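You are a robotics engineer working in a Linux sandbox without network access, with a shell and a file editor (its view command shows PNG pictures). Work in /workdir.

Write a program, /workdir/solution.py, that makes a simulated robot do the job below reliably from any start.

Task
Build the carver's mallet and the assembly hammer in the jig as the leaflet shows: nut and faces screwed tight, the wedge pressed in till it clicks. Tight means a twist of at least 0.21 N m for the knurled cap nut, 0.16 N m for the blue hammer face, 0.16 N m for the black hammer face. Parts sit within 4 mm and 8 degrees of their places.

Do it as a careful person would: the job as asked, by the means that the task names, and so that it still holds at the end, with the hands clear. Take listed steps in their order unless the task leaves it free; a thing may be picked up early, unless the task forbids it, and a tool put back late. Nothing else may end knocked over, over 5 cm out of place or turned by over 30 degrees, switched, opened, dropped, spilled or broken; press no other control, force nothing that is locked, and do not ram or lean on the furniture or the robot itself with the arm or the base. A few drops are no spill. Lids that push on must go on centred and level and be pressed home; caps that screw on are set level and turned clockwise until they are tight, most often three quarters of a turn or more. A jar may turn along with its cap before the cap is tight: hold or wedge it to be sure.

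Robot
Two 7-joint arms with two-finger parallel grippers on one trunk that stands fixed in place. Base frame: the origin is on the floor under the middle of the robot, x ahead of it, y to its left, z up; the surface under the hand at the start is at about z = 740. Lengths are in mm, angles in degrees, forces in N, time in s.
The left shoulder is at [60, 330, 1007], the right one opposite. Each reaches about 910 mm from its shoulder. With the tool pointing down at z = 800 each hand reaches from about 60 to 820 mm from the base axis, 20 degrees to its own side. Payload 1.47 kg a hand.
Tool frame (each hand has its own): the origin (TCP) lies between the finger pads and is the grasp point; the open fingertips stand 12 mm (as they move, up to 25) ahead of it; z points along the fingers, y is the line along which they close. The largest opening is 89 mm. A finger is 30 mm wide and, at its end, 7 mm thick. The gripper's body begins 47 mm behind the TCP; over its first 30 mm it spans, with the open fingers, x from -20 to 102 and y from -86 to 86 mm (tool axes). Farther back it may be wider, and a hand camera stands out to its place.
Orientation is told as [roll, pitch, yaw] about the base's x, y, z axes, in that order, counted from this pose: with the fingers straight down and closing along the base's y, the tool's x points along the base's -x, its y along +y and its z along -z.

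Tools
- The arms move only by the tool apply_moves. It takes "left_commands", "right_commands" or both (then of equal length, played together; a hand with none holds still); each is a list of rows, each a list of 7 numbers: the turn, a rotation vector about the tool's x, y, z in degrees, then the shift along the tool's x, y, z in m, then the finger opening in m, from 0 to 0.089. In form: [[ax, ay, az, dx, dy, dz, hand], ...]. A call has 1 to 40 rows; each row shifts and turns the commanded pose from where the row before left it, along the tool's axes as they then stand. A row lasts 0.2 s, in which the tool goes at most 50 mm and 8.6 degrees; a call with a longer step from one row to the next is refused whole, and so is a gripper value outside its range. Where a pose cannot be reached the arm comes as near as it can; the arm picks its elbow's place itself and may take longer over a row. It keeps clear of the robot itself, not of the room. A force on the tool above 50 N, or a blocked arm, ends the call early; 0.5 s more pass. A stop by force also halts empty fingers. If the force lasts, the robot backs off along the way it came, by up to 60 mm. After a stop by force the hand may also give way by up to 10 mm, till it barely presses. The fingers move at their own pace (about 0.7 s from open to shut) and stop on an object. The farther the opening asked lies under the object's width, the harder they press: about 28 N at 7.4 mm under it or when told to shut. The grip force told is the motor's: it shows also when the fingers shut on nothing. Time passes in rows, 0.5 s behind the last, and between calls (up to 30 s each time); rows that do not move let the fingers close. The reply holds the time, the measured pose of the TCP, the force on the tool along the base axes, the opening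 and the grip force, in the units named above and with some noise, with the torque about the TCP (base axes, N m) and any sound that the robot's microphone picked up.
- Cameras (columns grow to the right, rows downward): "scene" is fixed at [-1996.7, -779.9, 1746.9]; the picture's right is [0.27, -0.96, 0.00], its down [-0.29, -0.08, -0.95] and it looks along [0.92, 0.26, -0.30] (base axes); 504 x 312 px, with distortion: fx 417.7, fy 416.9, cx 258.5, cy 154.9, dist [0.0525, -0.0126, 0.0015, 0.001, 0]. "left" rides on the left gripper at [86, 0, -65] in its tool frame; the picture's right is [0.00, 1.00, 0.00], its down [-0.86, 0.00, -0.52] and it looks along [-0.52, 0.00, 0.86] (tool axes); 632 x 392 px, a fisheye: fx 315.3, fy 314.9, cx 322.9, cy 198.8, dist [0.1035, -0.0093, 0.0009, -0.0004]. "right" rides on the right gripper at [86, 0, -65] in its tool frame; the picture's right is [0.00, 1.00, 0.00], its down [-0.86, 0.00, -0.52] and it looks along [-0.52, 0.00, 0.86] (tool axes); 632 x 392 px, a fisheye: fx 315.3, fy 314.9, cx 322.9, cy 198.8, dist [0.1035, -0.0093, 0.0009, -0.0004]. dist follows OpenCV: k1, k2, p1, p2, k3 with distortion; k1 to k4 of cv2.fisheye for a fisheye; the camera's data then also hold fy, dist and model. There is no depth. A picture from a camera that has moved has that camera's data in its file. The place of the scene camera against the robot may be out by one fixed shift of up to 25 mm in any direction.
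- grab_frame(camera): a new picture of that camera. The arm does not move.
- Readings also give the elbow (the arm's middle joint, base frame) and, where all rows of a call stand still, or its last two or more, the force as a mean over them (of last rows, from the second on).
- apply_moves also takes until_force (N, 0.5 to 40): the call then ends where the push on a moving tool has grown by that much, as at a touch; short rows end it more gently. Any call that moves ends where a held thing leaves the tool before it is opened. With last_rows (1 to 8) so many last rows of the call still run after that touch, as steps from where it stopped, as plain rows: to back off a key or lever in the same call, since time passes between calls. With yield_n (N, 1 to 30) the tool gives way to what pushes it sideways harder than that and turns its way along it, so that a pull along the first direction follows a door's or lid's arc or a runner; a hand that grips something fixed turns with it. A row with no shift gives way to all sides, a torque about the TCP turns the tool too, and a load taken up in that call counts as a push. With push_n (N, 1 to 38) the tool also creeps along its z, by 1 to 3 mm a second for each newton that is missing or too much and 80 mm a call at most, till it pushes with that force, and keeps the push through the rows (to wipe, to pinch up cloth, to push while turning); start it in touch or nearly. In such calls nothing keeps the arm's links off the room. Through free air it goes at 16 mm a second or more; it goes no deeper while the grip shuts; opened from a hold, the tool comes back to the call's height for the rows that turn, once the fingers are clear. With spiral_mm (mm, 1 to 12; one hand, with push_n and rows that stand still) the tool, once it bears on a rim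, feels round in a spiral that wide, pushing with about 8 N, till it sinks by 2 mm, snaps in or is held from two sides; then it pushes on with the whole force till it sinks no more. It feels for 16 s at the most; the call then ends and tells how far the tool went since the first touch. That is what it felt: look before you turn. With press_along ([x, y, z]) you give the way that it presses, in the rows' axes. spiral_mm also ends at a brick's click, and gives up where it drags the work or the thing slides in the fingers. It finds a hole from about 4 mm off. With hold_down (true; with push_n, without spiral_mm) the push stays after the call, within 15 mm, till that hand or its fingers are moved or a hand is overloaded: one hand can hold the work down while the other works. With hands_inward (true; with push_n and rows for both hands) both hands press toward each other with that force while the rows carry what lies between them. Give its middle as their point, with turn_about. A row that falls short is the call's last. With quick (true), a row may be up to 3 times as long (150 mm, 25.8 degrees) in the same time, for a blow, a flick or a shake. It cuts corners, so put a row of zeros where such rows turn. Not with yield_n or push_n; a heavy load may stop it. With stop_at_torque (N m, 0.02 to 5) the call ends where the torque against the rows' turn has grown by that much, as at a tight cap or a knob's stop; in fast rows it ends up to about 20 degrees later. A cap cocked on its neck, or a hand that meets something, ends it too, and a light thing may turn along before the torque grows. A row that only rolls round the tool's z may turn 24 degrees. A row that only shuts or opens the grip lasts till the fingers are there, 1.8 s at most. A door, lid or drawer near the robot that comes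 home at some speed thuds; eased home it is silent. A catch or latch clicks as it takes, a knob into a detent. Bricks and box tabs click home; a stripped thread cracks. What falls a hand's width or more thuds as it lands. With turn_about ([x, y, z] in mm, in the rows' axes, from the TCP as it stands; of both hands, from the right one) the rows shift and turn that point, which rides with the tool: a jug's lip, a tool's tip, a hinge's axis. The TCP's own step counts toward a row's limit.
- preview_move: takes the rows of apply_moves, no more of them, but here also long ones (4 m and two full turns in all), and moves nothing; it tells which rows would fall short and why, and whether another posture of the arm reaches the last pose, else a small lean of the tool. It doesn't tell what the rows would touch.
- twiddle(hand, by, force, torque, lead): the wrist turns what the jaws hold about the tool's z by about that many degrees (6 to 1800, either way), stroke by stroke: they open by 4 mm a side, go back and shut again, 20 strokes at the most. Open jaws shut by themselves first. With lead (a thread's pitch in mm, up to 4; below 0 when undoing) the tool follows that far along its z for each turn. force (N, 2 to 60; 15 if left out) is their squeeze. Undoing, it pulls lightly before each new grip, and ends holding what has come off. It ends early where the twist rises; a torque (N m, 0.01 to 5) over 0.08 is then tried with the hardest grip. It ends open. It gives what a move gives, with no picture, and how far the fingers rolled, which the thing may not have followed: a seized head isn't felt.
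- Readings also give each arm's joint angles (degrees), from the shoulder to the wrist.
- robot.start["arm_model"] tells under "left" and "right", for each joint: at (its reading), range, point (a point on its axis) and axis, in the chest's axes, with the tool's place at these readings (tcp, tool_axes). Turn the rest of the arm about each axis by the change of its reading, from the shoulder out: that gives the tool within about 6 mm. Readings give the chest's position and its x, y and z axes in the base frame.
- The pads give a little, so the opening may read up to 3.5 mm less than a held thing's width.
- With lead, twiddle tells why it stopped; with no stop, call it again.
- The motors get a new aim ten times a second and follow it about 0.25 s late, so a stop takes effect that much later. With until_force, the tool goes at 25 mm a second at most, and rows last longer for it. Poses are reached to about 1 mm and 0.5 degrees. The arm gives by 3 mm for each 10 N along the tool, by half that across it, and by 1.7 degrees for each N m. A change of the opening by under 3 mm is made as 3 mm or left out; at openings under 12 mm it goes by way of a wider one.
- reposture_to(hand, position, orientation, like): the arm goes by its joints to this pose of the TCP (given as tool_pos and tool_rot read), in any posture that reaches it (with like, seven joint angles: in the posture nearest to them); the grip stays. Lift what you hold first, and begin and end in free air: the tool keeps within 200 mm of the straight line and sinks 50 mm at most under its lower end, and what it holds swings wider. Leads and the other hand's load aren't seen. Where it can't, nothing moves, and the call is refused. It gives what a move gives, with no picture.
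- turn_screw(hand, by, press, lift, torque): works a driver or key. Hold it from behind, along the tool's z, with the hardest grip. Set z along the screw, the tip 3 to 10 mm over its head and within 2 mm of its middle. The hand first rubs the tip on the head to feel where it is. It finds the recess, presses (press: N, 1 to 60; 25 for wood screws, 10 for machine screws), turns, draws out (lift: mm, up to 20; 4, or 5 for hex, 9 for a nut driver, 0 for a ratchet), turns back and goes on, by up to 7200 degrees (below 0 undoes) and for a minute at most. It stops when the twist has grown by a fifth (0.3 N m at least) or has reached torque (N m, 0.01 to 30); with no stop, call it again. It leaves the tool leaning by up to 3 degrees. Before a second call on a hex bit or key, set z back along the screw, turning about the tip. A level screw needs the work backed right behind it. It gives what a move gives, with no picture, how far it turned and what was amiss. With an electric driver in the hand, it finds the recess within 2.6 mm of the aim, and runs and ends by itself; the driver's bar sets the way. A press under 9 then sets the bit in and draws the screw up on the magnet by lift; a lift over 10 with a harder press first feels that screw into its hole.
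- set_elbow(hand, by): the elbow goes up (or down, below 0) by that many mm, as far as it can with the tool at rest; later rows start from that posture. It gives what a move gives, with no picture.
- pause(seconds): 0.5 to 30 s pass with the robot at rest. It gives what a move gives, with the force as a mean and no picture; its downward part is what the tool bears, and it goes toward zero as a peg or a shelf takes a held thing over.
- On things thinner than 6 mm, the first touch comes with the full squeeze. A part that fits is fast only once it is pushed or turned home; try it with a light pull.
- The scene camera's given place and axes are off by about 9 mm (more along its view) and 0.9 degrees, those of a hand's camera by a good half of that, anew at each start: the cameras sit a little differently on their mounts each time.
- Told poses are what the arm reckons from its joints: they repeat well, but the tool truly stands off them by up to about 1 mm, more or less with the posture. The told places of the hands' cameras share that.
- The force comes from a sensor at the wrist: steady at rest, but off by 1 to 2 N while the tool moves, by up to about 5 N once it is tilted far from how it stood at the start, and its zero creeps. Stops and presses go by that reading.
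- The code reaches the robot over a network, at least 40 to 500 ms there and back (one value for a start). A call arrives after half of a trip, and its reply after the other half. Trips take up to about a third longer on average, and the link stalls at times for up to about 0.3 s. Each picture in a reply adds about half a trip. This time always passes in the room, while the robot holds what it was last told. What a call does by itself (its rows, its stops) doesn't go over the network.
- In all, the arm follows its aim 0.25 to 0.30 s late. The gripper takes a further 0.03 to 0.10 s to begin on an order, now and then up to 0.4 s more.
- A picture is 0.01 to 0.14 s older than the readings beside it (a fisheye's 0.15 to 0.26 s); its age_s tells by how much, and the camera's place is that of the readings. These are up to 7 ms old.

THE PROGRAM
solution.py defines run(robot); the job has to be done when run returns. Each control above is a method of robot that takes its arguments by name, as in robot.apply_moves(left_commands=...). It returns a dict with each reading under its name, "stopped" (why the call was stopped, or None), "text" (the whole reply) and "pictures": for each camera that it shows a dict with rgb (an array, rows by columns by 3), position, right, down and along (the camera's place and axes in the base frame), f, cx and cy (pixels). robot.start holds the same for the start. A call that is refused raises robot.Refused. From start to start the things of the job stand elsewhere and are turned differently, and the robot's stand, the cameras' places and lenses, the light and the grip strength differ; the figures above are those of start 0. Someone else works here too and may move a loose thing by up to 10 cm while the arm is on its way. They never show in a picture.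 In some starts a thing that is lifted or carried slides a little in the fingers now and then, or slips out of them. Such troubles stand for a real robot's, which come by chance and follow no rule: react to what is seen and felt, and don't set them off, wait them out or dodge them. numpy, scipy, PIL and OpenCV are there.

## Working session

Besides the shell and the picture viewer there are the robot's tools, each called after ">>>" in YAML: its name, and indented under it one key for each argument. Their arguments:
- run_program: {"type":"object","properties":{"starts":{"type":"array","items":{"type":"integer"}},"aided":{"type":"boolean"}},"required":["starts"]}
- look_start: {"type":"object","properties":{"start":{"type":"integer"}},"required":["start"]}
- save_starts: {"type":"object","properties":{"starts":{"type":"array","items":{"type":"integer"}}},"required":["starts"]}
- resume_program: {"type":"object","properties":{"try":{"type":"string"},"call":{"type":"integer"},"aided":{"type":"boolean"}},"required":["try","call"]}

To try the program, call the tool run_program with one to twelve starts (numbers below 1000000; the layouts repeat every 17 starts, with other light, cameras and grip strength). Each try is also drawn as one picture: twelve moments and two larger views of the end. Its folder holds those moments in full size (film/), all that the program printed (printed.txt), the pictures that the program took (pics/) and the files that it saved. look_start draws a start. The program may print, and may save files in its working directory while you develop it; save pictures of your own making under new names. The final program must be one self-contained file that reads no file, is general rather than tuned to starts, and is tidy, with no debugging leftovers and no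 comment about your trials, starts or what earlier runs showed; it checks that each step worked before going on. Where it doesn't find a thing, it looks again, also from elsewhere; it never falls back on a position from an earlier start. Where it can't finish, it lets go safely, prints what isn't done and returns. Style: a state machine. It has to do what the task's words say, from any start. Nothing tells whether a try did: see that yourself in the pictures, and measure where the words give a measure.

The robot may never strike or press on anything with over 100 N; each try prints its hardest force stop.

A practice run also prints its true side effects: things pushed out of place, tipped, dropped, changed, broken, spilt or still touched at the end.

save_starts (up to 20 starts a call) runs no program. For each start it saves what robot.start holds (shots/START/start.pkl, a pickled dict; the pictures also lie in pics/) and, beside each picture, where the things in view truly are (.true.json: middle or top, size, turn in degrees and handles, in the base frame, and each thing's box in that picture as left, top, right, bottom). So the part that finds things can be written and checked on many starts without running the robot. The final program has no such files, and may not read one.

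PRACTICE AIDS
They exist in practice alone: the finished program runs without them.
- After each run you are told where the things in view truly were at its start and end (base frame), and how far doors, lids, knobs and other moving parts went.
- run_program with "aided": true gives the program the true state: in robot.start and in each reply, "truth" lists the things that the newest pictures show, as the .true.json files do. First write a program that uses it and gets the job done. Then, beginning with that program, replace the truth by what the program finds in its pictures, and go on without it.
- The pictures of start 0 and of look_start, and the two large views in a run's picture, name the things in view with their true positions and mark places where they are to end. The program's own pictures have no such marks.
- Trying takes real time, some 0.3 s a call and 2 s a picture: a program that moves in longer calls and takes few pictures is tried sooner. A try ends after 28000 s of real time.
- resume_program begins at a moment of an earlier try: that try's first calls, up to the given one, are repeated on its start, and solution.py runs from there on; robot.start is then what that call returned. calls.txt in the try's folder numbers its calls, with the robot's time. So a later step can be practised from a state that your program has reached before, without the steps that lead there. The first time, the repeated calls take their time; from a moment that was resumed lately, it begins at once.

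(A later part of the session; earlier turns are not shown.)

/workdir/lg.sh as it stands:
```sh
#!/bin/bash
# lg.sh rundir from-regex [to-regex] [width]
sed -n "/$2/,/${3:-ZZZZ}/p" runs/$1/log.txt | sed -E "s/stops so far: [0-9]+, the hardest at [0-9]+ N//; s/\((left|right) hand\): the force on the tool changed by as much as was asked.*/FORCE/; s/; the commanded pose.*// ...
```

```bash
cd /workdir; cat src/80_job.py
```

```text
# --------------------------------------------------------------------- job

class Job:
    """The state machine: each state is a method that returns the next one."""

    SURVEY_POSES = ((440, 420, 10), (600, 420, 38), (600, 130, 38), (440, 130, 10))
    JIG_VIEWS = (((0, 55), (40, 55), (-40, 55), (0, 40)), ((100, 0), (70, 15)), ((-100, 0), (-70, 15)))
    WIDE_VIEWS = ((-50, 20), (50, 20))
    CLOSE_VIEWS = ((95, 0), (0, 58), (0, 20), (0, 0), (-95, 0))
    PATIENCE = 20

    def __init__(self, robot):
        self.link = Link(robot)
        self.arms = left, right = [Arm(self.link, hand) for hand in HANDS]
        left.other, right.other = right, left
        self.first_views = {arm: [View(arm.camera, robot.start["pictures"][arm.hand]["rgb"], arm.pose, arm.opening)]
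                            for arm in self.arms}
        self.bench = Bench(self.arms)
        self.errand = None
        self.tries = 0

    def run(self):
        state = self.survey
        while state:
            try:
                state = state()
            except (Setback, ValueError, cv2.error) as setback:
                print(f"Setback: {setback}.")
                self.tries += 1
                state = self.recover if self.tries < self.PATIENCE + 3 else self.unload

    # ---- helpers

    def park(self, arm):
        arm.travel(arm.home, self.bench.room())

    def look_from(self, arm, poses):
        """A list with the view from the first of these poses that the arm can take; empty if there is none."""
        room = self.bench.room()
        if arm.asked < arm.WIDE_OPEN and room.clearance(carry_balls(arm.pose, hand_balls(arm.WIDE_OPEN)))[0] > 5:
            arm.grip(arm.WIDE_OPEN)
        for pose in poses:
            route = arm.route([pose], arm.WIDE_OPEN, room)
            if route and room.clearance(arm.sweep(route[1], arm.WIDE_OPEN)) > 15:
                self.park(arm.other)
                arm.travel(route[1][0], room)
                return [arm.look(arm.WIDE_OPEN)]
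        return []

    def look_at(self, arm, point, distance, choices):
        """Like look_from; the choices are (yaw against the way from the shoulder, tilt). A clear sight goes first."""
        def hidden(pose):
            return not unscreened(point[None], place(pose @ arm.camera.mount), placed(self.bench.done))[0]

        ahead = heading(point - arm.chain.shoulder)
        poses = [arm.facing(point, distance, ahead + yaw, tilt) for yaw, tilt in choices]
        return self.look_from(arm, sorted(poses, key=hidden))

    def look_round(self, point, distance, sides):
        """Views of a point from about these (yaw, tilt), by the nearer hand if it can take most of them."""
        views, tilts = [], np.array([0, 20, 40, 58])
        for arm in sorted(self.arms, key=lambda arm: length(place(arm.pose) - point)):
            for yaw, tilt in sides if len(views) <= len(sides) / 2 else ():
                choices = [(yaw + by, each) for each in tilts[np.argsort(abs(tilts - tilt))] for by in (0, 30, -30)]
                views += self.look_at(arm, point, distance, choices)
        return views

    def outlooks(self, part):
        """Where to look for a lost part, as (views, point, radius): under the hand that had it, then everywhere."""
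        if self.errand and self.errand.part is part:
            hand = place(self.errand.arm.pose)
            below = np.r_[hand[:2], self.bench.table]
            yield self.look_round(below, np.clip(length(hand - below) + 140, 280, 410), self.WIDE_VIEWS), below, 250
        yield self.scan(self.arms[0]) + self.scan(self.arms[1]), place(self.bench.jig.pose), 1000

    def sightings(self, part):
        """The (merit, pose) at one likely place of a lost part after the other, as seen from close by."""
        checked = []
        for views, point, radius in self.outlooks(part):
            for _ in range(2):
                merit, pose = self.bench.locate(part, views, point, radius, checked)
                if merit < 0.33:
                    break
                checked.append(part.middle(pose))
                try:
                    part.pose = pose
                    close = self.look_round(checked[-1], 215, self.CLOSE_VIEWS)
                finally:
                    part.pose = None
                views += close
                yield self.bench.locate(part, close, checked[-1], 45, guesses=[pose])

    def scan(self, arm):
        """Views of the arm's half of the table, from other places after each setback."""
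        aside = turn(Z, 137 * self.tries)[:3, 0] * 50 * bool(self.tries)
        poses = [moved(aimed(0, tilt), aside + (x, y * arm.side, self.bench.table + 300))
                 for x, y, tilt in self.SURVEY_POSES]
        return [view for pose in poses for view in self.look_from(arm, [pose, moved(pose, 50 * Z)])]

    @property
    def unclicked(self):
        """The wedge, if it is in its slot but has not been heard to click home, or has popped out since."""
        sounds = re.findall("click|snap|pop", " ".join(["pop", *self.link.sounds]))
        return next((part for part in self.bench.done if part.seat.clicks and sounds[-1] == "pop"), None)

    def holds_part(self):
        arm, width = self.errand.arm, self.errand.fetch.grip.width
        return arm.asked < width and -6 < arm.opening - width < 6

    def check_hold(self):
        if not self.holds_part():
            raise Setback(f"the {self.errand.part.name} is not in the fingers")

    def sight_load(self):
        """Sees how the part lies in the fingers; returns whether that is near enough to how it was taken."""
        arm, part, grip = self.errand.arm, self.errand.part, self.errand.fetch.grip
        view = arm.look()
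        self.check_hold()
        pads, believed = arm.pose @ shift(*grip.point), arm.pose @ arm.load_pose
        best, support = believed, 0.0
        for x, z, pitch in sorted(itertools.product((0, -5, 5), (0, -5, 5), (0, -10, 10)), key=length):
            if support < 0.68:
                seed = pads @ nudge((x, 0, z, 0, pitch, 0)) @ inverse(pads) @ believed
                trial = fit([view], part.shape, seed, (2, 0.3, 2, 0.5, 3, 0.5), (10, 6, 4, 3, 2), frame=pads)
                best, support = max((best, support), trial, key=lambda result: result[1])
        slide = inverse(pads) @ best @ inverse(believed) @ pads
        note("in hand", place(slide), rotvec(slide), support)
        if support > 0.5 and (length(place(slide)) > 2.5 or length(rotvec(slide)) > 3.5):
            note("SLID")
            arm.load_pose = inverse(arm.pose) @ best
            return length(place(slide)) < 8 and length(rotvec(slide)) < 8
        return True

    def depth(self):
        """Where the part in the hand is against its seat."""
        arm = self.errand.arm
        return place(inverse(self.errand.bring.pose) @ arm.pose @ arm.load_pose)

    # ---- states

    def survey(self):
        """Finds the jig, sets each camera right by it, and finds all the rest."""
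        bench, views, jigs = self.bench, {}, {}
        for arm in self.arms:
            views[arm] = self.scan(arm)
            chart = Chart(views[arm], bench.table)
            if bench.leaflet.pose is None:
                bench.leaflet.pose = chart.leaflet(bench.leaflet)
            bench.jig.pose = chart.jig(bench.jig)
            if bench.jig.pose is None:
                raise Setback("the jig is not in sight")
            for choices in self.JIG_VIEWS:
                views[arm] += self.look_at(arm, place(bench.jig.pose), 250, choices)
            views[arm] += self.first_views.pop(arm, [])
            jigs[arm], support = calibrate(views[arm], bench.jig.shape, bench.jig.pose)
            note("calibrated", arm.hand, place(jigs[arm]), rotvec(jigs[arm]), support, arm.camera.correction)
            if support < 0.7:
                arm.camera.correction *= 0
                raise Setback(f"the {arm.hand} camera does not make out the jig")
        bench.jig.pose = blend(*jigs.values(), 0.5)
        bench.table = bench.jig.pose[2, 3]
        for arm in self.arms:
            arm.offset = place(jigs[arm]) - place(bench.jig.pose)
            for view in views[arm]:
                view.tool = moved(view.tool, -arm.offset)
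        bench.take_stock(sum(views.values(), []))
        return self.choose

    def search(self):
        """Finds a lost part. A doubtful sighting counts only if the whole table shows no better one."""
        part, merit, pose = self.bench.missing[0], 0.44, None
        for sighting in self.sightings(part):
            merit, pose = max((merit, pose), sighting, key=lambda result: result[0])
            if merit > 0.61:
                break
        if pose is None:
            self.tries += 5
            raise Setback(f"the {part.name} is not in sight")
        self.bench.adopt(part, pose)
        return self.choose

    def choose(self):
        """Plans the next errand. A part that the growing tools would wall in is moved out first."""
        bench = self.bench
        if self.tries >= self.PATIENCE:
            return self.finish
        if self.unclicked:
            return self.press
        if not bench.to_do:
            return self.finish
        if bench.missing:
            return self.search
        walled_in = [part for part in bench.to_do if not bench.stays_in_reach(part)]
        self.errand = bench.errand((walled_in or bench.to_do)[0])
        return self.come_back if self.errand.fetch is self.errand.bring else self.approach

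    def approach(self):
        arm, part, fetch = self.errand.arm, self.errand.part, self.errand.fetch
        self.park(arm.other)
        arm.travel(fetch.posture, self.bench.room())
        pose, support = part.refit([arm.look(fetch.opening)], part.pose, (8, 5, 3, 2))
        note("seen", place(pose) - place(part.pose), support)
        part.pose = pose if support > self.bench.SEEN else None
        if part.pose is None:
            raise Setback(f"the {part.name} is not where it was")
        return self.take

    def take(self):
        arm, part, fetch = self.errand.arm, self.errand.part, self.errand.fetch
        pose, part.pose = part.turned_like(part.pose, fetch.pose), None
        tool = pose @ fetch.grip.pose
        arm.go_in(way_up(tool))
        if arm.glide(moved(tool, 45 * way_up(tool)), tool, speed=25, until_force=6):
            if length(place(arm.pose) - place(tool)) > 3:
                raise Setback(f"the fingers met something on the way to the {part.name}")
            arm.glide(moved(arm.pose, 1.5 * Z))
        arm.grip(fetch.grip.width - 10)
        self.check_hold()
        off_pads = place(inverse(arm.pose) @ tool) * (1, 0, 1)
        arm.load, arm.load_pose = part, moved(inverse(fetch.grip.pose), off_pads)
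        arm.back_out()
        self.check_hold()
        return self.bring

    def bring(self):
        arm, bring = self.errand.arm, self.errand.bring
        arm.travel(bring.posture, self.bench.room())
        if not self.sight_load() and self.errand.to_seat:
            raise Setback(f"the {self.errand.part.name} has slid in the fingers")
        return self.put_down if not self.errand.to_seat else self.steady if bring.helper else self.insert

    def put_down(self):
        arm, part, bring = self.errand.arm, self.errand.part, self.errand.bring
        tool = bring.pose @ inverse(arm.load_pose)
        arm.go_in(way_up(tool))
        arm.glide(moved(tool, 40 * way_up(tool)), moved(tool, -1.5 * Z), speed=25, until_force=3)
        self.check_hold()
        arm.grip(bring.opening)
        turned_over = bring.topples or angle_between(self.errand.fetch.pose[2, :3], bring.pose[2, :3]) > 20
        arm.load, part.pose = None, None if turned_over else part.shape.lowered(bring.pose, self.bench.table)
        arm.back_out()
        self.tries += 1
        return self.choose

    def come_back(self):
        """Goes to a part that is partly on, but not yet home or tight."""
        arm, bring = self.errand.arm, self.errand.bring
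        self.park(arm.other)
        arm.travel(bring.posture, self.bench.room())
        arm.grip(bring.opening)
        return self.steady if bring.helper else self.clasp

    def steady(self):
        """The other hand holds the thing that the part screws onto."""
        arm, base, hold = self.errand.arm.other, self.errand.part.seat.base, self.errand.bring.helper
        arm.travel(hold.posture, self.bench.room())
        arm.grip(hold.opening)
        tool = hold.pose @ hold.grip.pose
        found = self.bench.lean(arm.look()) @ tool if base is self.bench.head else tool
        arm.go_in(-tool[:3, 2])
        if arm.glide(found @ shift(z=-45), found, speed=25, until_force=6):
            raise Setback(f"the fingers met something on the way to the {base.name}")
        arm.grip(0)
        if abs(arm.opening - hold.grip.width) > 5:
            raise Setback(f"the {base.name} is not in the fingers")
        arm.glide(tool, speed=25, until_force=8)
        return self.insert if self.errand.arm.load else self.clasp

    def clasp(self):
        arm, part, bring = self.errand.arm, self.errand.part, self.errand.bring
        offset = 2.5 * bring.pose[:3, 2] if part.seat.twist else part.middle(part.pose) - part.middle(bring.pose)
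        part.pose = None
        arm.go_in(bring.pose[:3, 2])
        if arm.glide(moved(bring.pose, offset) @ bring.grip.pose, speed=25, until_force=6):
            raise Setback(f"the fingers met something on the way to the {part.name}")
        arm.grip(bring.grip.width - 10)
        self.check_hold()
        arm.load, arm.load_pose = part, inverse(bring.grip.pose)
        return self.screw if part.seat.twist else self.wiggle

    def insert(self):
        """Feels the part into its seat, or onto the start of its thread."""
        arm, part, bring = self.errand.arm, self.errand.part, self.errand.bring

        def tool(x, y, rise):
            return bring.pose @ shift(x, y, rise) @ inverse(arm.load_pose)

        deep_enough = part.seat.travel - 1 if part.seat.twist else bring.short + 4
        start, part.turned = (0, 0, part.seat.travel + 8), 0.0
        arm.go_in(bring.pose[:3, 2])
        if part.seat.clicks:
            self.link.sounds.clear()
        for attempt in range(12):
            arm.glide(tool(*start))
            arm.glide(tool(*start[:2], bring.short or -6), speed=25, until_force=8, yield_n=2)
            self.check_hold()
            x, y, rise = self.depth()
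            note("left to go", self.depth())
            if rise < deep_enough:
                return self.screw if part.seat.twist else self.let_go
            if attempt and rise < part.seat.travel - 10:
                return self.wiggle
            start = carry(turn(Z, 137 * attempt), (1.6 + attempt / 8, 0, rise + 3)) if attempt else (x, y, rise + 3)
        raise Setback(f"the {part.name} does not go in")

    def wiggle(self):
        """Works a part that binds further on. It is not pulled back, as that could lift what it sticks on."""
        arm, bring = self.errand.arm, self.errand.bring
        steps = [arm.load_pose @ turn(Z, angle) @ inverse(arm.load_pose) for angle in (2, 2, -2, -2, -2, -2, 2, 2)]
        for _ in range(3):
            if self.holds_part() and self.depth()[2] > bring.short + 4:
                arm.play(steps, **arm.pushing(8))
                arm.glide(moved(arm.pose, (bring.short - 2 - self.depth()[2]) * Z), speed=25, until_force=8, yield_n=2)
                note("wiggled", self.depth())
        return self.let_go

    def screw(self):
        """Turns the part clockwise: in long strokes till the twist rises, then with care till it is tight."""
        part, seat = self.errand.part, self.errand.part.seat
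        spanner, twists = Spanner(self.errand.arm, self.errand.bring), [0.0]
        if not part.turned and not spanner.catch():
            raise Setback(f"the thread of the {part.name} has not caught")
        spanner.release()
        part.pose = self.errand.bring.pose
        for _ in range(80):
            if len(twists) > 1 or spanner.run_on():
                twist = spanner.tighten(1.45 * seat.twist)
                if twist > 0.6 * seat.twist and spanner.to_go < 300:
                    twists.append(twist)
            if max(twists) > 1.25 * seat.twist or len(twists) > 4 or spanner.to_go < -1500:
                break
        if max(twists) < seat.twist:
            raise Setback(f"the {part.name} has not come tight")
        return self.let_go

    def let_go(self):
        arm, part, bring = self.errand.arm, self.errand.part, self.errand.bring
        arm.grip(bring.opening)
        arm.load, arm.way_out = None, None
        arm.glide(arm.pose @ shift(z=-self.bench.BACK_OFF))
        if bring.helper:
            arm.other.grip(bring.helper.opening)
            arm.other.back_out()
        elif not part.seat.clicks and not self.bench.shows_seated(part, arm.look()):
            raise Setback(f"the {part.name} is not seen in its place")
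        self.bench.tick_off(part)
        self.tries = 0
        return self.choose

    def press(self):
        """Pushes the wedge with the shut fingertips till it clicks."""
        part, room = self.unclicked, self.bench.room()
        top = carry(part.pose, np.max(part.shape.corners()[:, 2]) * Z)
        tools = [shift(*top) @ aimed(yaw, 0) @ shift(z=-fingertip(0)) for yaw in range(-90, 91, 30)]
        choices = [(route[0] + (arm is not self.errand.arm), arm, tool, route[1][0])
                   for arm in self.arms for tool in tools
                   if (route := arm.route([moved(tool, 50 * Z), moved(tool, 10 * Z)], 0, room))]
        _, arm, tool, posture = min(choices, key=lambda choice: choice[0])
        self.park(arm.other)
        arm.travel(posture, room)
        arm.grip(0)
        arm.go_in(Z)
        arm.glide(moved(tool, 20 * Z), moved(tool, -3 * Z), speed=25, until_force=3)
        note("touch", place(arm.pose) - place(tool))
        arm.glide(moved(arm.pose, -20 * Z), speed=5, until_force=40 if self.tries else 32)
        note("pressed", place(arm.pose) - place(tool))
        arm.back_out()
        if self.unclicked:
            raise Setback(f"the {part.name} has not clicked")
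        return self.choose

    def recover(self):
        """Frees the hands after a setback. A part that is still held goes back to where it came from."""
        if not len(self.bench.bare):
            return self.survey if self.tries < self.PATIENCE else self.finish
        if not self.errand:
            return self.choose
        carrier = self.errand.arm
        self.bench.failures.update({self.errand.fetch.grip: 1, (carrier, self.errand.part): 1})
        if not self.holds_part() or carrier.back_out(until_force=10):
            carrier.load = None
        for arm in (carrier, carrier.other):
            if arm.way_out and arm.opening > arm.asked + 3:
                arm.grip(arm.opening + 10)
            arm.back_out()
        if not carrier.load:
            return self.choose
        self.park(carrier.other)
        if self.errand.fetch is not self.errand.bring:
            self.errand = replace(self.errand, bring=replace(self.errand.fetch, topples=True), to_seat=False)
        return self.bring

    def finish(self):
        for arm in self.arms:
            self.park(arm)
        return self.report

    def unload(self):
        """Gives up: a hand that still holds a part sets it down where it is."""
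        for arm in self.arms:
            if arm.load:
                arm.load = None
                arm.glide(moved(arm.pose, (self.bench.table - arm.pose[2, 3]) * Z), until_force=4)
                arm.grip(arm.opening + 10)
                arm.glide(moved(arm.pose, 60 * Z), until_force=10)
        return self.report

    def report(self):
        faults = [f"the {part.name} is not {'screwed tight' if part.seat.twist else 'in its place'}"
                  for part in self.bench.to_do]
        if self.unclicked:
            faults.append(f"the {self.unclicked.name} has not clicked")
        print(f"Not done: {'; '.join(faults)}." if faults else "Both tools are built.")


def run(robot):
    Job(robot).run()
```

```bash
cd /workdir; ./lg.sh 031_start128 "== steady black" "SETBACK" 220 | head -90
```

```text
== steady black face left tilt 0 after call 579 cpu 77
580 1009.9 apply r 2 [372.1, -486.6, 1093.1] F [-0.2, 0.6, 1.6] M [-0.07, -0.05, 0.0] o 67.7 0.0 
581 1011.1 repos r [393.4, -466.3, 1088.9] F [-0.1, -0.1, 0.7] M [0.02, -0.04, 0.0] o 67.7 0.2 q [-12 -23 -10 119 -1 84 26]
582 1012.2 apply r 2 [428.6, -417.2, 1078.2] F [-0.8, 0.6, 1.4] M [-0.1, -0.12, 0.0] o 67.7 0.0 
583 1013.5 repos r [445.5, -390.4, 1072.6] F [-0.4, 0.2, 1.3] M [-0.03, -0.08, 0.0] o 67.7 0.1 q [ 11 -18 -18 116 -2 81 51]
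584 1014.7 apply r 2 [468.3, -329.3, 1060.3] F [0.0, 0.5, 1.3] M [-0.07, -0.04, 0.01] o 67.7 0.0 
585 1016.0 repos r [477.3, -296.8, 1053.5] F [0.1, 0.3, 1.1] M [-0.05, -0.02, 0.01] o 67.7 0.2 q [ 35 -13 -29 114 -2 78 77]
586 1017.9 apply r 5 [473.4, -120.3, 1028.0] F [-0.2, 0.5, 1.4] M [-0.07, -0.05, 0.0] o 67.7 0.0 q [ 41 -3 -14 110 -1 73 118]
587 1019.3 repos r [473.1, -120.0, 1027.2] F [-0.2, 0.8, 1.4] M [-0.1, -0.06, 0.0] o 67.7 0.1 q [ 68 -4 -39 110 -3 72 119]
 # travel 14 off [-3. -0. 3. 0. 0. -0. -0.] 
588 1020.4 apply r 1 [473.1, -120.2, 1027.2] F [-0.4, 0.3, 1.2] M [-0.03, -0.09, 0.0] o 74.7 0.1 
589 1021.6 pause r [473.1, -120.1, 1027.2] F [-0.1, 0.5, 1.2] M [-0.06, -0.04, 0.0] o 74.7 0.1 
590 pic right view 66
 # lean [ 1.56 -0.29 0.89] [ 0.16 0.43 -0.28] 0.76
591 1025.5 apply r 12 {uf: 6} [476.2, -121.2, 973.4] F [-0.1, 0.5, 1.5] M [-0.06, -0.05, 0.0] o 74.7 0.0 q [ 66 -1 -39 116 0 64 117]
592 1027.0 apply r 1 [476.0, -121.3, 973.2] F [-0.6, 0.3, 1.6] M [-0.02, -0.08, 0.01] o 50.0 28.0 
593 1027.9 apply r 1 {uf: 8} [473.6, -120.5, 973.2] F [-0.5, 0.3, 1.4] M [-0.01, -0.09, 0.01] o 50.0 27.8 
== insert black face left tilt 0 after call 593 cpu 78
594 1029.0 apply l 2 [476.2, -32.1, 965.5] F [-1.0, 0.8, -0.7] M [-0.1, -0.04, 0.14] o 45.9 24.4 
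595 1030.4 apply l 5 {uf: 8, yield_n: 2} [476.0, -40.0, 965.2] F [-0.9, 1.1, -1.1] M [-0.13, -0.01, 0.16] o 45.9 24.7 q [-15 54 36 109 -94 -61 7] STOP 4 FORCE
 # left to go [-0.33 0.53 8.46]
596 1031.3 apply l 1 [476.4, -37.6, 965.5] F [-1.1, 0.7, -1.0] M [-0.13, -0.04, 0.16] o 45.9 23.9 
597 1032.8 apply l 4 {uf: 8, yield_n: 2} [477.0, -43.8, 965.6] F [-0.9, 0.6, -1.2] M [-0.13, -0.01, 0.15] o 45.5 24.3 q [-15 54 36 109 -93 -61 7] STOP 4 FORCE
 # left to go [-0.22 1.56 4.66]
== screw black face left tilt 0 after call 597 cpu 78
598 1036.5 apply l 15 {quick: False, push_n: 5.401885196188998} [479.4, -46.0, 967.1] F [1.6, 5.9, 1.9] M [-0.26, 0.01, 0.18] o 45.5 24.8 q [ -16 55 38 108 -94 -59 -108]
 # caught at [ 0.46 4.33 -0.04] [1.44 2.03 0. ]
599 1040.4 apply l 16 {uf: 7} [477.9, -16.4, 965.5] F [-1.0, 0.8, -1.2] M [-0.13, -0.02, 0.15] o 45.5 24.3 q [ -19 54 36 110 -97 -62 -107]
 # SETBACK the thread of the black face has not caught
== steady black face left tilt 0 after call 665 cpu 95
666 1161.2 apply r 2 [369.0, -475.1, 1103.6] F [-0.4, 0.0, 1.3] M [0.02, -0.06, 0.01] o 59.9 0.0 
667 1162.5 repos r [387.6, -449.5, 1104.9] F [-0.5, 0.2, 0.9] M [0.01, -0.09, 0.02] o 59.9 0.1 q [-13 -26 -4 119 -4 85 23]
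668 1163.5 apply r 2 [417.5, -390.3, 1107.8] F [-0.4, 0.0, 1.5] M [0.03, -0.08, 0.02] o 59.9 0.0 
669 1164.8 repos r [428.5, -358.5, 1109.3] F [-0.4, -0.5, 1.7] M [0.1, -0.08, 0.02] o 59.9 0.0 q [ 6 -23 -6 117 -7 83 44]
670 1165.9 apply r 2 [441.2, -287.8, 1112.2] F [0.1, -0.4, 0.8] M [0.1, 0.0, 0.02] o 59.9 0.1 
671 1167.1 repos r [442.6, -252.3, 1114.3] F [-0.4, 0.0, 1.3] M [0.03, -0.07, 0.03] o 59.9 0.0 q [ 26 -21 -8 114 -10 82 66]
672 1168.4 apply r 2 [434.9, -175.2, 1116.2] F [0.4, 0.1, 1.0] M [0.01, 0.02, 0.02] o 59.9 0.1 
673 1169.6 repos r [441.3, -167.1, 1103.1] F [-0.6, 0.1, 1.2] M [0.0, -0.08, 0.02] o 59.9 0.0 q [ 43 -17 -13 113 -11 79 87]
674 1170.7 apply r 2 [453.8, -150.4, 1076.0] F [-0.7, 0.0, 1.8] M [0.03, -0.11, 0.02] o 59.9 0.1 
675 1171.8 repos r [459.0, -142.2, 1062.3] F [-0.5, -0.1, 1.3] M [0.02, -0.11, 0.02] o 59.9 0.2 q [ 55 -10 -26 111 -7 76 103]
676 1173.0 apply r 3 [474.4, -120.6, 1027.8] F [-0.1, -0.4, 1.5] M [0.08, -0.05, 0.02] o 59.9 0.1 
 # travel 18 off [-18. 1. 17. -0. 1. 0. -1.] 
677 1174.2 apply r 1 [473.9, -120.9, 1027.3] F [-0.7, -0.1, 1.4] M [0.03, -0.13, 0.01] o 74.0 0.0 
678 1175.3 pause r [473.9, -120.9, 1027.3] F [-0.6, -0.1, 1.2] M [0.04, -0.11, 0.01] o 74.0 0.0 
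679 pic right view 77
 # lean [ 1.71 -1.08 0.98] [ 0.36 0.45 -0.76] 0.729
680 1179.3 apply r 12 {uf: 6} [475.4, -120.9, 972.7] F [-0.8, 0.0, 1.6] M [0.02, -0.14, 0.01] o 74.0 0.0 q [ 52 -1 -25 117 -1 64 118]
681 1181.1 apply r 1 [475.3, -120.9, 973.0] F [-0.8, -0.3, 1.7] M [0.05, -0.14, 0.02] o 50.0 28.1 
682 1182.0 apply r 1 {uf: 8} [474.2, -121.1, 973.1] F [-0.3, -0.2, 1.7] M [0.08, -0.12, 0.01] o 50.0 27.6 
== insert black face left tilt 0 after call 682 cpu 96
683 1183.1 apply l 2 [474.9, -31.3, 965.9] F [-0.7, 0.9, -1.2] M [-0.13, -0.02, 0.12] o 45.5 24.9 
684 1184.7 apply l 5 {uf: 8, yield_n: 2} [477.0, -44.2, 965.3] F [-0.8, 1.1, -1.2] M [-0.13, -0.02, 0.14] o 45.5 25.2 q [-15 54 36 108 -94 -61 7] STOP 5 FORCE
 # left to go [-0.69 1.42 4.1 ]
== screw black face left tilt 0 after call 684 cpu 96
685 1188.6 apply l 15 {quick: False, push_n: 5.295537347431117} [478.7, -45.6, 965.4] F [0.2, 5.2, -0.3] M [-0.2, 0.0, 0.11] o 45.5 24.8 q [ -16 55 38 109 -94 -59 -109]
 # caught at [-1.19 3.24 0.21] [-0.33 0.11 0. ]
686 1192.7 apply l 17 {uf: 7} [477.1, -15.7, 965.2] F [-0.7, 0.6, -1.0] M [-0.11, -0.02, 0.11] o 45.5 25.5 q [ -19 54 37 110 -97 -62 -108]
 # SETBACK the thread of the black face has not caught
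== steady black face left tilt 0 after call 753 cpu 114
754 1313.6 apply r 2 [370.0, -475.7, 1104.0] F [-0.3, 0.1, 1.8] M [-0.02, -0.08, 0.01] o 59.9 0.0 
755 1314.9 repos r [388.5, -449.3, 1105.2] F [-0.4, 0.3, 1.8] M [-0.03, -0.09, 0.02] o 59.9 0.2 q [-13 -26 -4 119 -4 85 23]
756 1316.0 apply r 2 [417.5, -390.5, 1108.6] F [-0.4, 0.1, 1.7] M [-0.01, -0.07, 0.01] o 59.9 0.0 
757 1317.1 repos r [428.8, -358.3, 1109.9] F [-0.3, -0.1, 1.8] M [0.04, -0.07, 0.02] o 59.9 0.1 q [ 6 -23 -6 117 -7 84 44]
758 1318.2 apply r 2 [442.2, -288.7, 1112.1] F [-0.2, 0.2, 1.7] M [0.01, -0.04, 0.01] o 59.9 0.1 
759 1319.4 repos r [443.5, -252.2, 1114.1] F [-0.2, 0.2, 1.4] M [0.0, -0.05, 0.02] o 59.9 0.0 q [ 26 -21 -8 114 -10 82 67]
760 1320.5 apply r 2 [434.3, -175.5, 1116.9] F [-0.3, 0.1, 1.9] M [0.0, -0.02, 0.02] o 59.9 0.1 
761 1321.6 repos r [441.7, -167.4, 1103.1] F [-0.2, 0.0, 1.6] M [0.02, -0.02, 0.03] o 59.9 0.1 q [ 43 -17 -13 113 -11 79 87]
762 1322.7 apply r 2 [453.1, -149.8, 1076.1] F [-0.4, 0.1, 2.0] M [0.0, -0.08, 0.03] o 59.9 0.1 
763 1323.8 repos r [459.0, -142.6, 1062.5] F [-0.1, 0.0, 1.3] M [0.0, -0.02, 0.01] o 59.9 0.1 q [ 55 -10 -26 111 -7 76 103]
764 1325.1 apply r 3 [474.4, -120.3, 1027.8] F [-0.3, 0.0, 2.3] M [0.0, -0.07, 0.01] o 59.9 0.1 
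 # travel 18 off [-18. 1. 17. 0. 1. -0. -1.] 
765 1326.2 apply r 1 [473.9, -119.5, 1027.6] F [-0.2, 0.3, 2.0] M [-0.04, -0.06, 0.01] o 74.0 0.0 
766 1327.3 pause r [473.9, -119.6, 1027.6] F [-0.1, 0.3, 1.8] M [-0.04, -0.04, 0.01] o 74.0 0.2 
767 pic right view 88
 # lean [ 1.38 -1.31 0.87] [ 0.4 0.42 -0.58] 0.747
768 1331.2 apply r 12 {uf: 6} [475.7, -122.4, 972.9] F [-0.1, -0.1, 1.6] M [0.01, -0.04, 0.02] o 74.0 0.0 q [ 52 -1 -26 117 0 64 117]
769 1333.0 apply r 1 [475.5, -122.3, 973.2] F [-0.3, 0.1, 1.8] M [-0.02, -0.05, 0.02] o 50.0 28.1 
770 1333.9 apply r 1 {uf: 8} [473.7, -120.2, 973.2] F [-0.4, 0.1, 4.2] M [-0.09, -0.1, 0.01] o 50.0 28.1 
== insert black face left tilt 0 after call 770 cpu 114
771 1334.8 apply l 1 [475.9, -30.7, 965.4] F [-0.8, 0.4, -0.8] M [-0.1, -0.03, 0.09] o 45.5 25.2 
772 1336.2 apply l 5 {uf: 8, yield_n: 2} [476.2, -40.7, 965.4] F [-0.6, 1.0, -1.4] M [-0.12, -0.01, 0.11] o 45.5 25.5 q [-16 55 37 109 -94 -61 6] STOP 5 FORCE
 # left to go [-0.34 0.89 7.48]
== screw black face left tilt 0 after call 772 cpu 114
773 1339.9 apply l 15 {quick: False, push_n: 5.413688132992299} [477.8, -42.4, 966.4] F [0.1, 5.4, 1.4] M [-0.21, 0.0, 0.1] o 45.5 24.3 q [ -17 56 39 108 -96 -59 -108]
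 # caught at [0.35 2.7 3.28] [ 1.34 0.46 -0. ]
774 1344.0 apply l 17 {uf: 7} [477.1, -12.1, 965.4] F [-0.6, 0.7, -1.2] M [-0.13, -0.02, 0.09] o 45.5 24.5 q [ -20 54 38 110 -98 -62 -107]
 # SETBACK the thread of the black face has not caught
== steady black face left tilt 0 after call 841 cpu 137
842 1468.8 apply r 4 [419.8, -426.9, 1123.1] F [-0.3, 0.1, 1.5] M [-0.03, -0.05, 0.02] o 59.9 0.1 q [-24 -22 5 114 6 86 21]
843 1470.1 repos r [437.5, -397.3, 1129.2] F [-0.1, 0.4, 2.0] M [-0.06, -0.01, 0.03] o 59.9 0.0 q [ -5 -21 -6 112 2 84 31]
```

```bash
cd /workdir; ./lg.sh 031_start128 "== steady black" "== let_go black" 220 | grep -E "left to go|caught|SETBACK|in hand|^== (insert|take)|push_n" | head -70; echo; for d in runs/031_start* runs/027_start*; do echo "$d: $(grep -hE 'caught at|not caught|^== screw' $d/log.txt | sed -E 's/ +/ /g; s/# caught at//; s/after call.*//; s/== screw//; s/# SETBACK the thread.*/FAIL/' | tr '\n' ' ' | cut -c1-420)"; done
```

```text
== insert black face left tilt 0 after call 593 cpu 78
 # left to go [-0.33 0.53 8.46]
 # left to go [-0.22 1.56 4.66]
598 1036.5 apply l 15 {quick: False, push_n: 5.401885196188998} [479.4, -46.0, 967.1] F [1.6, 5.9, 1.9] M [-0.26, 0.01, 0.18] o 45.5 24.8 q [ -16 55 38 108 -94 -59 -108]
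 # caught at [ 0.46 4.33 -0.04] [1.44 2.03 0. ]
 # SETBACK the thread of the black face has not caught
 # in hand [-2.23 0.38 0.96] [-0.22 7.33 0.02] 0.791
== take black face left tilt 0 after call 657 cpu 95
 # in hand [-0.46 0.51 -0.1 ] [-0.05 0.5 0. ] 0.851
== insert black face left tilt 0 after call 682 cpu 96
 # left to go [-0.69 1.42 4.1 ]
685 1188.6 apply l 15 {quick: False, push_n: 5.295537347431117} [478.7, -45.6, 965.4] F [0.2, 5.2, -0.3] M [-0.2, 0.0, 0.11] o 45.5 24.8 q [ -16 55 38 109 -94 -59 -109]
 # caught at [-1.19 3.24 0.21] [-0.33 0.11 0. ]
 # SETBACK the thread of the black face has not caught
 # in hand [-1.01 0.4 -0.14] [-0.06 2.97 0. ] 0.808
== take black face left tilt 0 after call 745 cpu 113
 # in hand [-0.58 0.51 -0.1 ] [-0.06 -0.11 -0. ] 0.876
== insert black face left tilt 0 after call 770 cpu 114
 # left to go [-0.34 0.89 7.48]
773 1339.9 apply l 15 {quick: False, push_n: 5.413688132992299} [477.8, -42.4, 966.4] F [0.1, 5.4, 1.4] M [-0.21, 0.0, 0.1] o 45.5 24.3 q [ -17 56 39 108 -96 -59 -108]
 # caught at [0.35 2.7 3.28] [ 1.34 0.46 -0. ]
 # SETBACK the thread of the black face has not caught
 # in hand [-0.81 0.4 -0.03] [-0.04 0.21 -0. ] 0.841
== take black face left tilt 0 after call 833 cpu 136
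 # in hand [-0.45 0.47 0.02] [-0.31 0.7 0.01] 0.843
== insert black face left tilt 0 after call 855 cpu 138
 # left to go [0.12 1.27 5.85]
858 1493.0 apply l 15 {quick: False, push_n: 5.410412098027093} [478.3, -44.2, 967.5] F [-0.3, 5.6, 1.0] M [-0.18, 0.0, 0.08] o 45.5 25.3 q [ -18 57 41 108 -97 -57 -108]
 # caught at [1.08 2.91 1.64] [ 1.06 -0.04 -0. ]
 # SETBACK the thread of the black face has not caught
 # in hand [-0.6 0.37 0.13] [-0.3 0.49 0.01] 0.819
== take black face left tilt 0 after call 918 cpu 158
 # in hand [-0.32 0.49 -0.28] [-0.02 0.29 -0.01] 0.855
== insert black face left tilt 0 after call 942 cpu 160
 # left to go [0.18 1.12 5.4 ]
945 1647.4 apply l 15 {quick: False, push_n: 5.500798591612836} [477.6, -44.4, 966.5] F [0.1, 5.3, 0.8] M [-0.16, -0.01, 0.08] o 45.5 24.7 q [ -9 51 30 108 -89 -66 -108]
 # caught at [0.49 2.7 1.4 ] [ 0.76 0.3 -0.01]
 # SETBACK the thread of the black face has not caught
 # in hand [-0.36 0.42 -0.18] [-0. 0.05 -0.01] 0.861
== take black face left tilt 0 after call 1006 cpu 181
 # in hand [-0.32 0.43 -0.01] [-0.39 0.22 -0. ] 0.827
== insert black face left tilt 0 after call 1031 cpu 182
 # left to go [-0.06 1.83 5.84]
1034 1807.4 apply l 15 {quick: False, push_n: 5.304484745254108} [477.9, -44.1, 966.9] F [0.6, 5.6, 1.0] M [-0.15, 0.01, 0.04] o 45.9 24.8 q [ -13 53 34 109 -91 -62 -109]
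 # caught at [0.69 3.13 2.04] [0.83 0.83 0.01]
 # SETBACK the thread of the black face has not caught
 # in hand [-0.5 0.36 0.03] [-0.44 0.59 0. ] 0.823
== take black face right tilt 25 after call 1111 cpu 203
 # in hand [ 0.36 -0.42 -1.18] [-0.2 -0.73 -0.1 ] 0.879
== insert black face right tilt 25 after call 1132 cpu 205
 # left to go [-0.34 -0.37 0.08]
1135 1990.6 apply r 6 {quick: False, push_n: 5.5049294041707775} [472.5, -46.2, 966.6] F [-0.8, 5.3, 3.0] M [0.19, 0.12, -0.06] o 45.9 24.4 q [ 76 60 -24 77 -59 121 81]
 # caught at [-1.09 -0.89 -3.92] [-0.81 -3.02 0.12]

runs/031_start122:  cap nut left tilt 25    [ 1.62 -1.26 5.26] [-1.07 0.96 0.07]  black face left tilt 0    [-2.15 0.92 -2.69] [ 2.58 -1.93 0.09]  blue face right tilt 0    [ 1.93 -0.72 -3.55] [ 0.51 -1.11 0.02] 
runs/031_start123:  cap nut left tilt 0    [-0.79 -0.11 6.15] [-1.33 1.1 0.02]  black face left tilt 0    [-0. 0.7 -1.46] [-1.8 -2.54 0.04]  blue face right tilt 0    [ 2.45 -0.78 -4.18] [-0.77 1.47 -0.06] 
runs/031_start124:  cap nut left tilt 25    [-0.66 -1.19 5.33] [-0.3 1.22 0.02]  black face left tilt 0    [ 0.04 2.12 -3.83] [2.64 0.2 0.05]  blue face right tilt 0    [ 1.48 -1.35 -2.16] [-0.58 0.57 0.04] 
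runs/031_start125:  cap nut left tilt 25    [1.82 0.19 7.13] [0.7 1.64 0.08]  black face left tilt 0    [-1.49 1.01 -2.31] [3.15 2.46 0.03]  blue face right tilt 0    [ 1.53 -1.07 -2.41] [ 1.56 -0.09 0.04] 
runs/031_start126:  cap nut left tilt 0    [-1. -1.02 5.87] [-0.65 1.13 0.02]  black face left tilt 0    [-1.29 0.42 -0.97] [-0.69 -0.4 0.04]  blue face right tilt 0    [ 1.96 -0.92 -1.96] [-2.69 1.96 0.01] 
runs/031_start127:  cap nut left tilt 25    [-0.84 -0.59 6.18] [-0.07 1.08 0.04]  black face left tilt 0    [-0.07 1.28 -2.32] [ 0.69 -2.19 -0. ]  blue face right tilt 0    [ 2.09 -0.45 -3.43] [-0.37 1.37 0.04] 
runs/031_start128:  cap nut left tilt 0    [-0.47 -0.34 6.04] [-1.31 0.86 -0.01]  black face left tilt 0    [ 0.46 4.33 -0.04] [1.44 2.03 0. ]  FAIL  black face left tilt 0    [-1.19 3.24 0.21] [-0.33 0.11 0. ]  FAIL  black face left tilt 0    [0.35 2.7 3.28] [ 1.34 0.46 -0. ]  FAIL  black face left tilt 0    [1.08 2.91 1.64] [ 1.06 -0.04 -0. ]  FAIL  black face left tilt 0    [0.49 2.7 1.4 ] [ 0.76 0.3 -0.01]  FAIL  black face left ti
runs/031_start129:  cap nut left tilt 0    [-0.65 -0.1 5.49] [-0.36 -0.2 0.03]  black face left tilt 0    [ 0.23 1.27 -2.58] [-0.57 -0.57 0.05]  blue face right tilt 0    [ 2.14 -0.77 -3.54] [0.1 0.17 0. ] 
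runs/031_start130:  cap nut left tilt 0    [ 0.41 -0.77 5.76] [-1.69 -0.27 0.01]  black face left tilt 0    [ 0.69 2.93 -0.75] [-0.79 1.04 0.05]  blue face right tilt 0    [ 2.48 -0.38 -2.6 ] [-3.64 0.34 0.15] 
runs/031_start131:  cap nut left tilt 25    [-0.24 -0.49 6.12] [-0.83 0.37 -0.01]  black face left tilt 0    [-0.27 1.1 -1.68] [ 1.1 -0.63 0.02]  blue face right tilt 0    [ 1.52 -0.35 -3.33] [-1.05 0.6 0.04] 
runs/031_start132:  cap nut left tilt 0    [-0.65 -0.33 4.86] [1.64 0.44 0.01]  black face left tilt 0    [-2.19 0.71 -1.76] [ 1.21 -0.7 0.05]  blue face right tilt 0    [ 1.96 -0.55 -3.97] [-0.12 0.41 0. ] 
runs/031_start133:  cap nut left tilt 25    [ 0.55 -2.73 6.87] [-2.35 0.11 0.01]  black face left tilt 0    [ 0.32 1.9 -3.22] [ 1.28 -2.04 0.02]  blue face right tilt 0    [ 1.14 -1.83 -2.32] [-2.98 3.1 0.03] 
runs/027_start77:  cap nut left tilt 0    [-0.59 -1.19 5.1 ] [-0.3 0.53 0.05] 0.201 4.798  black face left tilt 0    [-0.18 1.23 -3.13] [ 0.83 -0.4 0.01] -0.5 6.0  blue face right tilt 0    [ 2.43 -0.76 -3.73] [ 0.36 -0.78 0.02] 1.101 5.999 
runs/027_start78:  cap nut left tilt 0    [-0.72 -2.33 4.72] [-1.26 1.63 0.03] 0.3 3.899  black face left tilt 0    [ 0.22 1.86 -3.63] [ 1.57 -0.08 0.03] -0.699 6.101  blue face right tilt 0    [ 1.5 -1.47 -3.34] [-2.65 0.84 0.05] -0.303 4.897 
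runs/027_start79:  cap nut left tilt 0    [-0.57 -0.64 5.38] [-1.87 1.24 0.06] 0.099 5.098  black face left tilt 0    [-0.51 1.11 -1.44] [ 0.53 -0.06 0.02] 0.2 5.4  blue face right tilt 0    [ 2.26 -0.04 -4.29] [-2.14 1.71 -0.02] 0.2 5.798 
runs/027_start80:  cap nut left tilt 25    [-0.76 -0.45 6.11] [ 0.75 -0.09 -0.07] 0.6 5.4  black face left tilt 0    [-0.5 1.57 -3.75] [-1.46 1.18 0.07] 2.695 4.702  blue face right tilt 0    [ 3.12 -0.89 -5.46] [-1.6 2.65 0.04] -0.304 6.199 
runs/027_start81:  cap nut left tilt 0    [-0.83 -0.65 5.48] [-0.74 0.84 0.04] 0.1 4.299  black face left tilt 0    [-1.56 1.3 -2.97] [0. 1.04 0.03] 0.6 5.798  blue face right tilt 0    [ 2.18 -0.98 -3.43] [-3.51 1.56 0.02] 0.991 6.197 
runs/027_start82:  cap nut left tilt 0    [-0.17 -0.46 4.67] [-0.87 -0.23 0.03] -0.0 3.7  black face left tilt 0    [-0.08 2.42 -4.67] [ 0.59 -0.66 -0.04] -1.5 6.201  blue face right tilt 0    [ 0.82 -1.65 -2.4 ] [-0.27 0.16 0.06] 0.299 5.601 
runs/027_start83:  cap nut left tilt 0    [-1.1 -0.13 5.36] [-0.27 -0.17 0.04] 0.102 4.997  black face left tilt 0    [ 0.13 1.2 -2.21] [-0.4 -0.41 0.05] -2.999 5.8  blue face right tilt 0    [ 2.58 -1.27 -2.26] [2.37 2.32 0.04] -0.4 5.904 
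runs/027_start84: 
runs/027_start85:  cap nut left tilt 25    [-0.56 -0.59 5.77] [-0.83 0.59 -0. ] 0.202 5.095  black face left tilt 0    [-0.15 1.82 -4.59] [1.09 0.19 0.03] 1.5 6.0  blue face right tilt 0    [ 2.69 -1.91 -5.38] [-3.06 -0.36 0.09] 7.196 5.6 
runs/027_start86:  cap nut right tilt 0    [-1.15 -0.55 5.15] [-0.13 0.77 0.05] 1.0 4.2  black face left tilt 0    [ 0.71 1.32 -4.16] [ 2.18 -2.73 0.08] 0.6 5.801  blue face right tilt 0    [ 2.08 -0.54 -2.92] [-0.5 -0.86 0.04] 1.1 5.8 
runs/027_start87:  cap nut left tilt 25    [-0.97 -1.32 6.02] [-0.01 0.58 0.03] 0.1 5.2  black face left tilt 0    [-0.29 1.96 -3.07] [-1.13 -1.95 0.01] 0.999 4.804  blue face right tilt 0    [ 1.67 -0.78 -3.67] [-2.2 -1.16 0.04] 6.996 5.401 
runs/027_start88:  cap nut left tilt 25    [ 0.61 -0.4 6.43] [-0.57 -0.36 -0.02] -0.299 4.598  black face left tilt 0    [-2.13 1.02 -3.36] [ 0.81 -0.43 0.04] -0.299 5.1  blue face right tilt 0    [ 3.31 -1.09 -6.86] [-0.07 1.31 -0.01] 8.199 5.801  FAIL 
```

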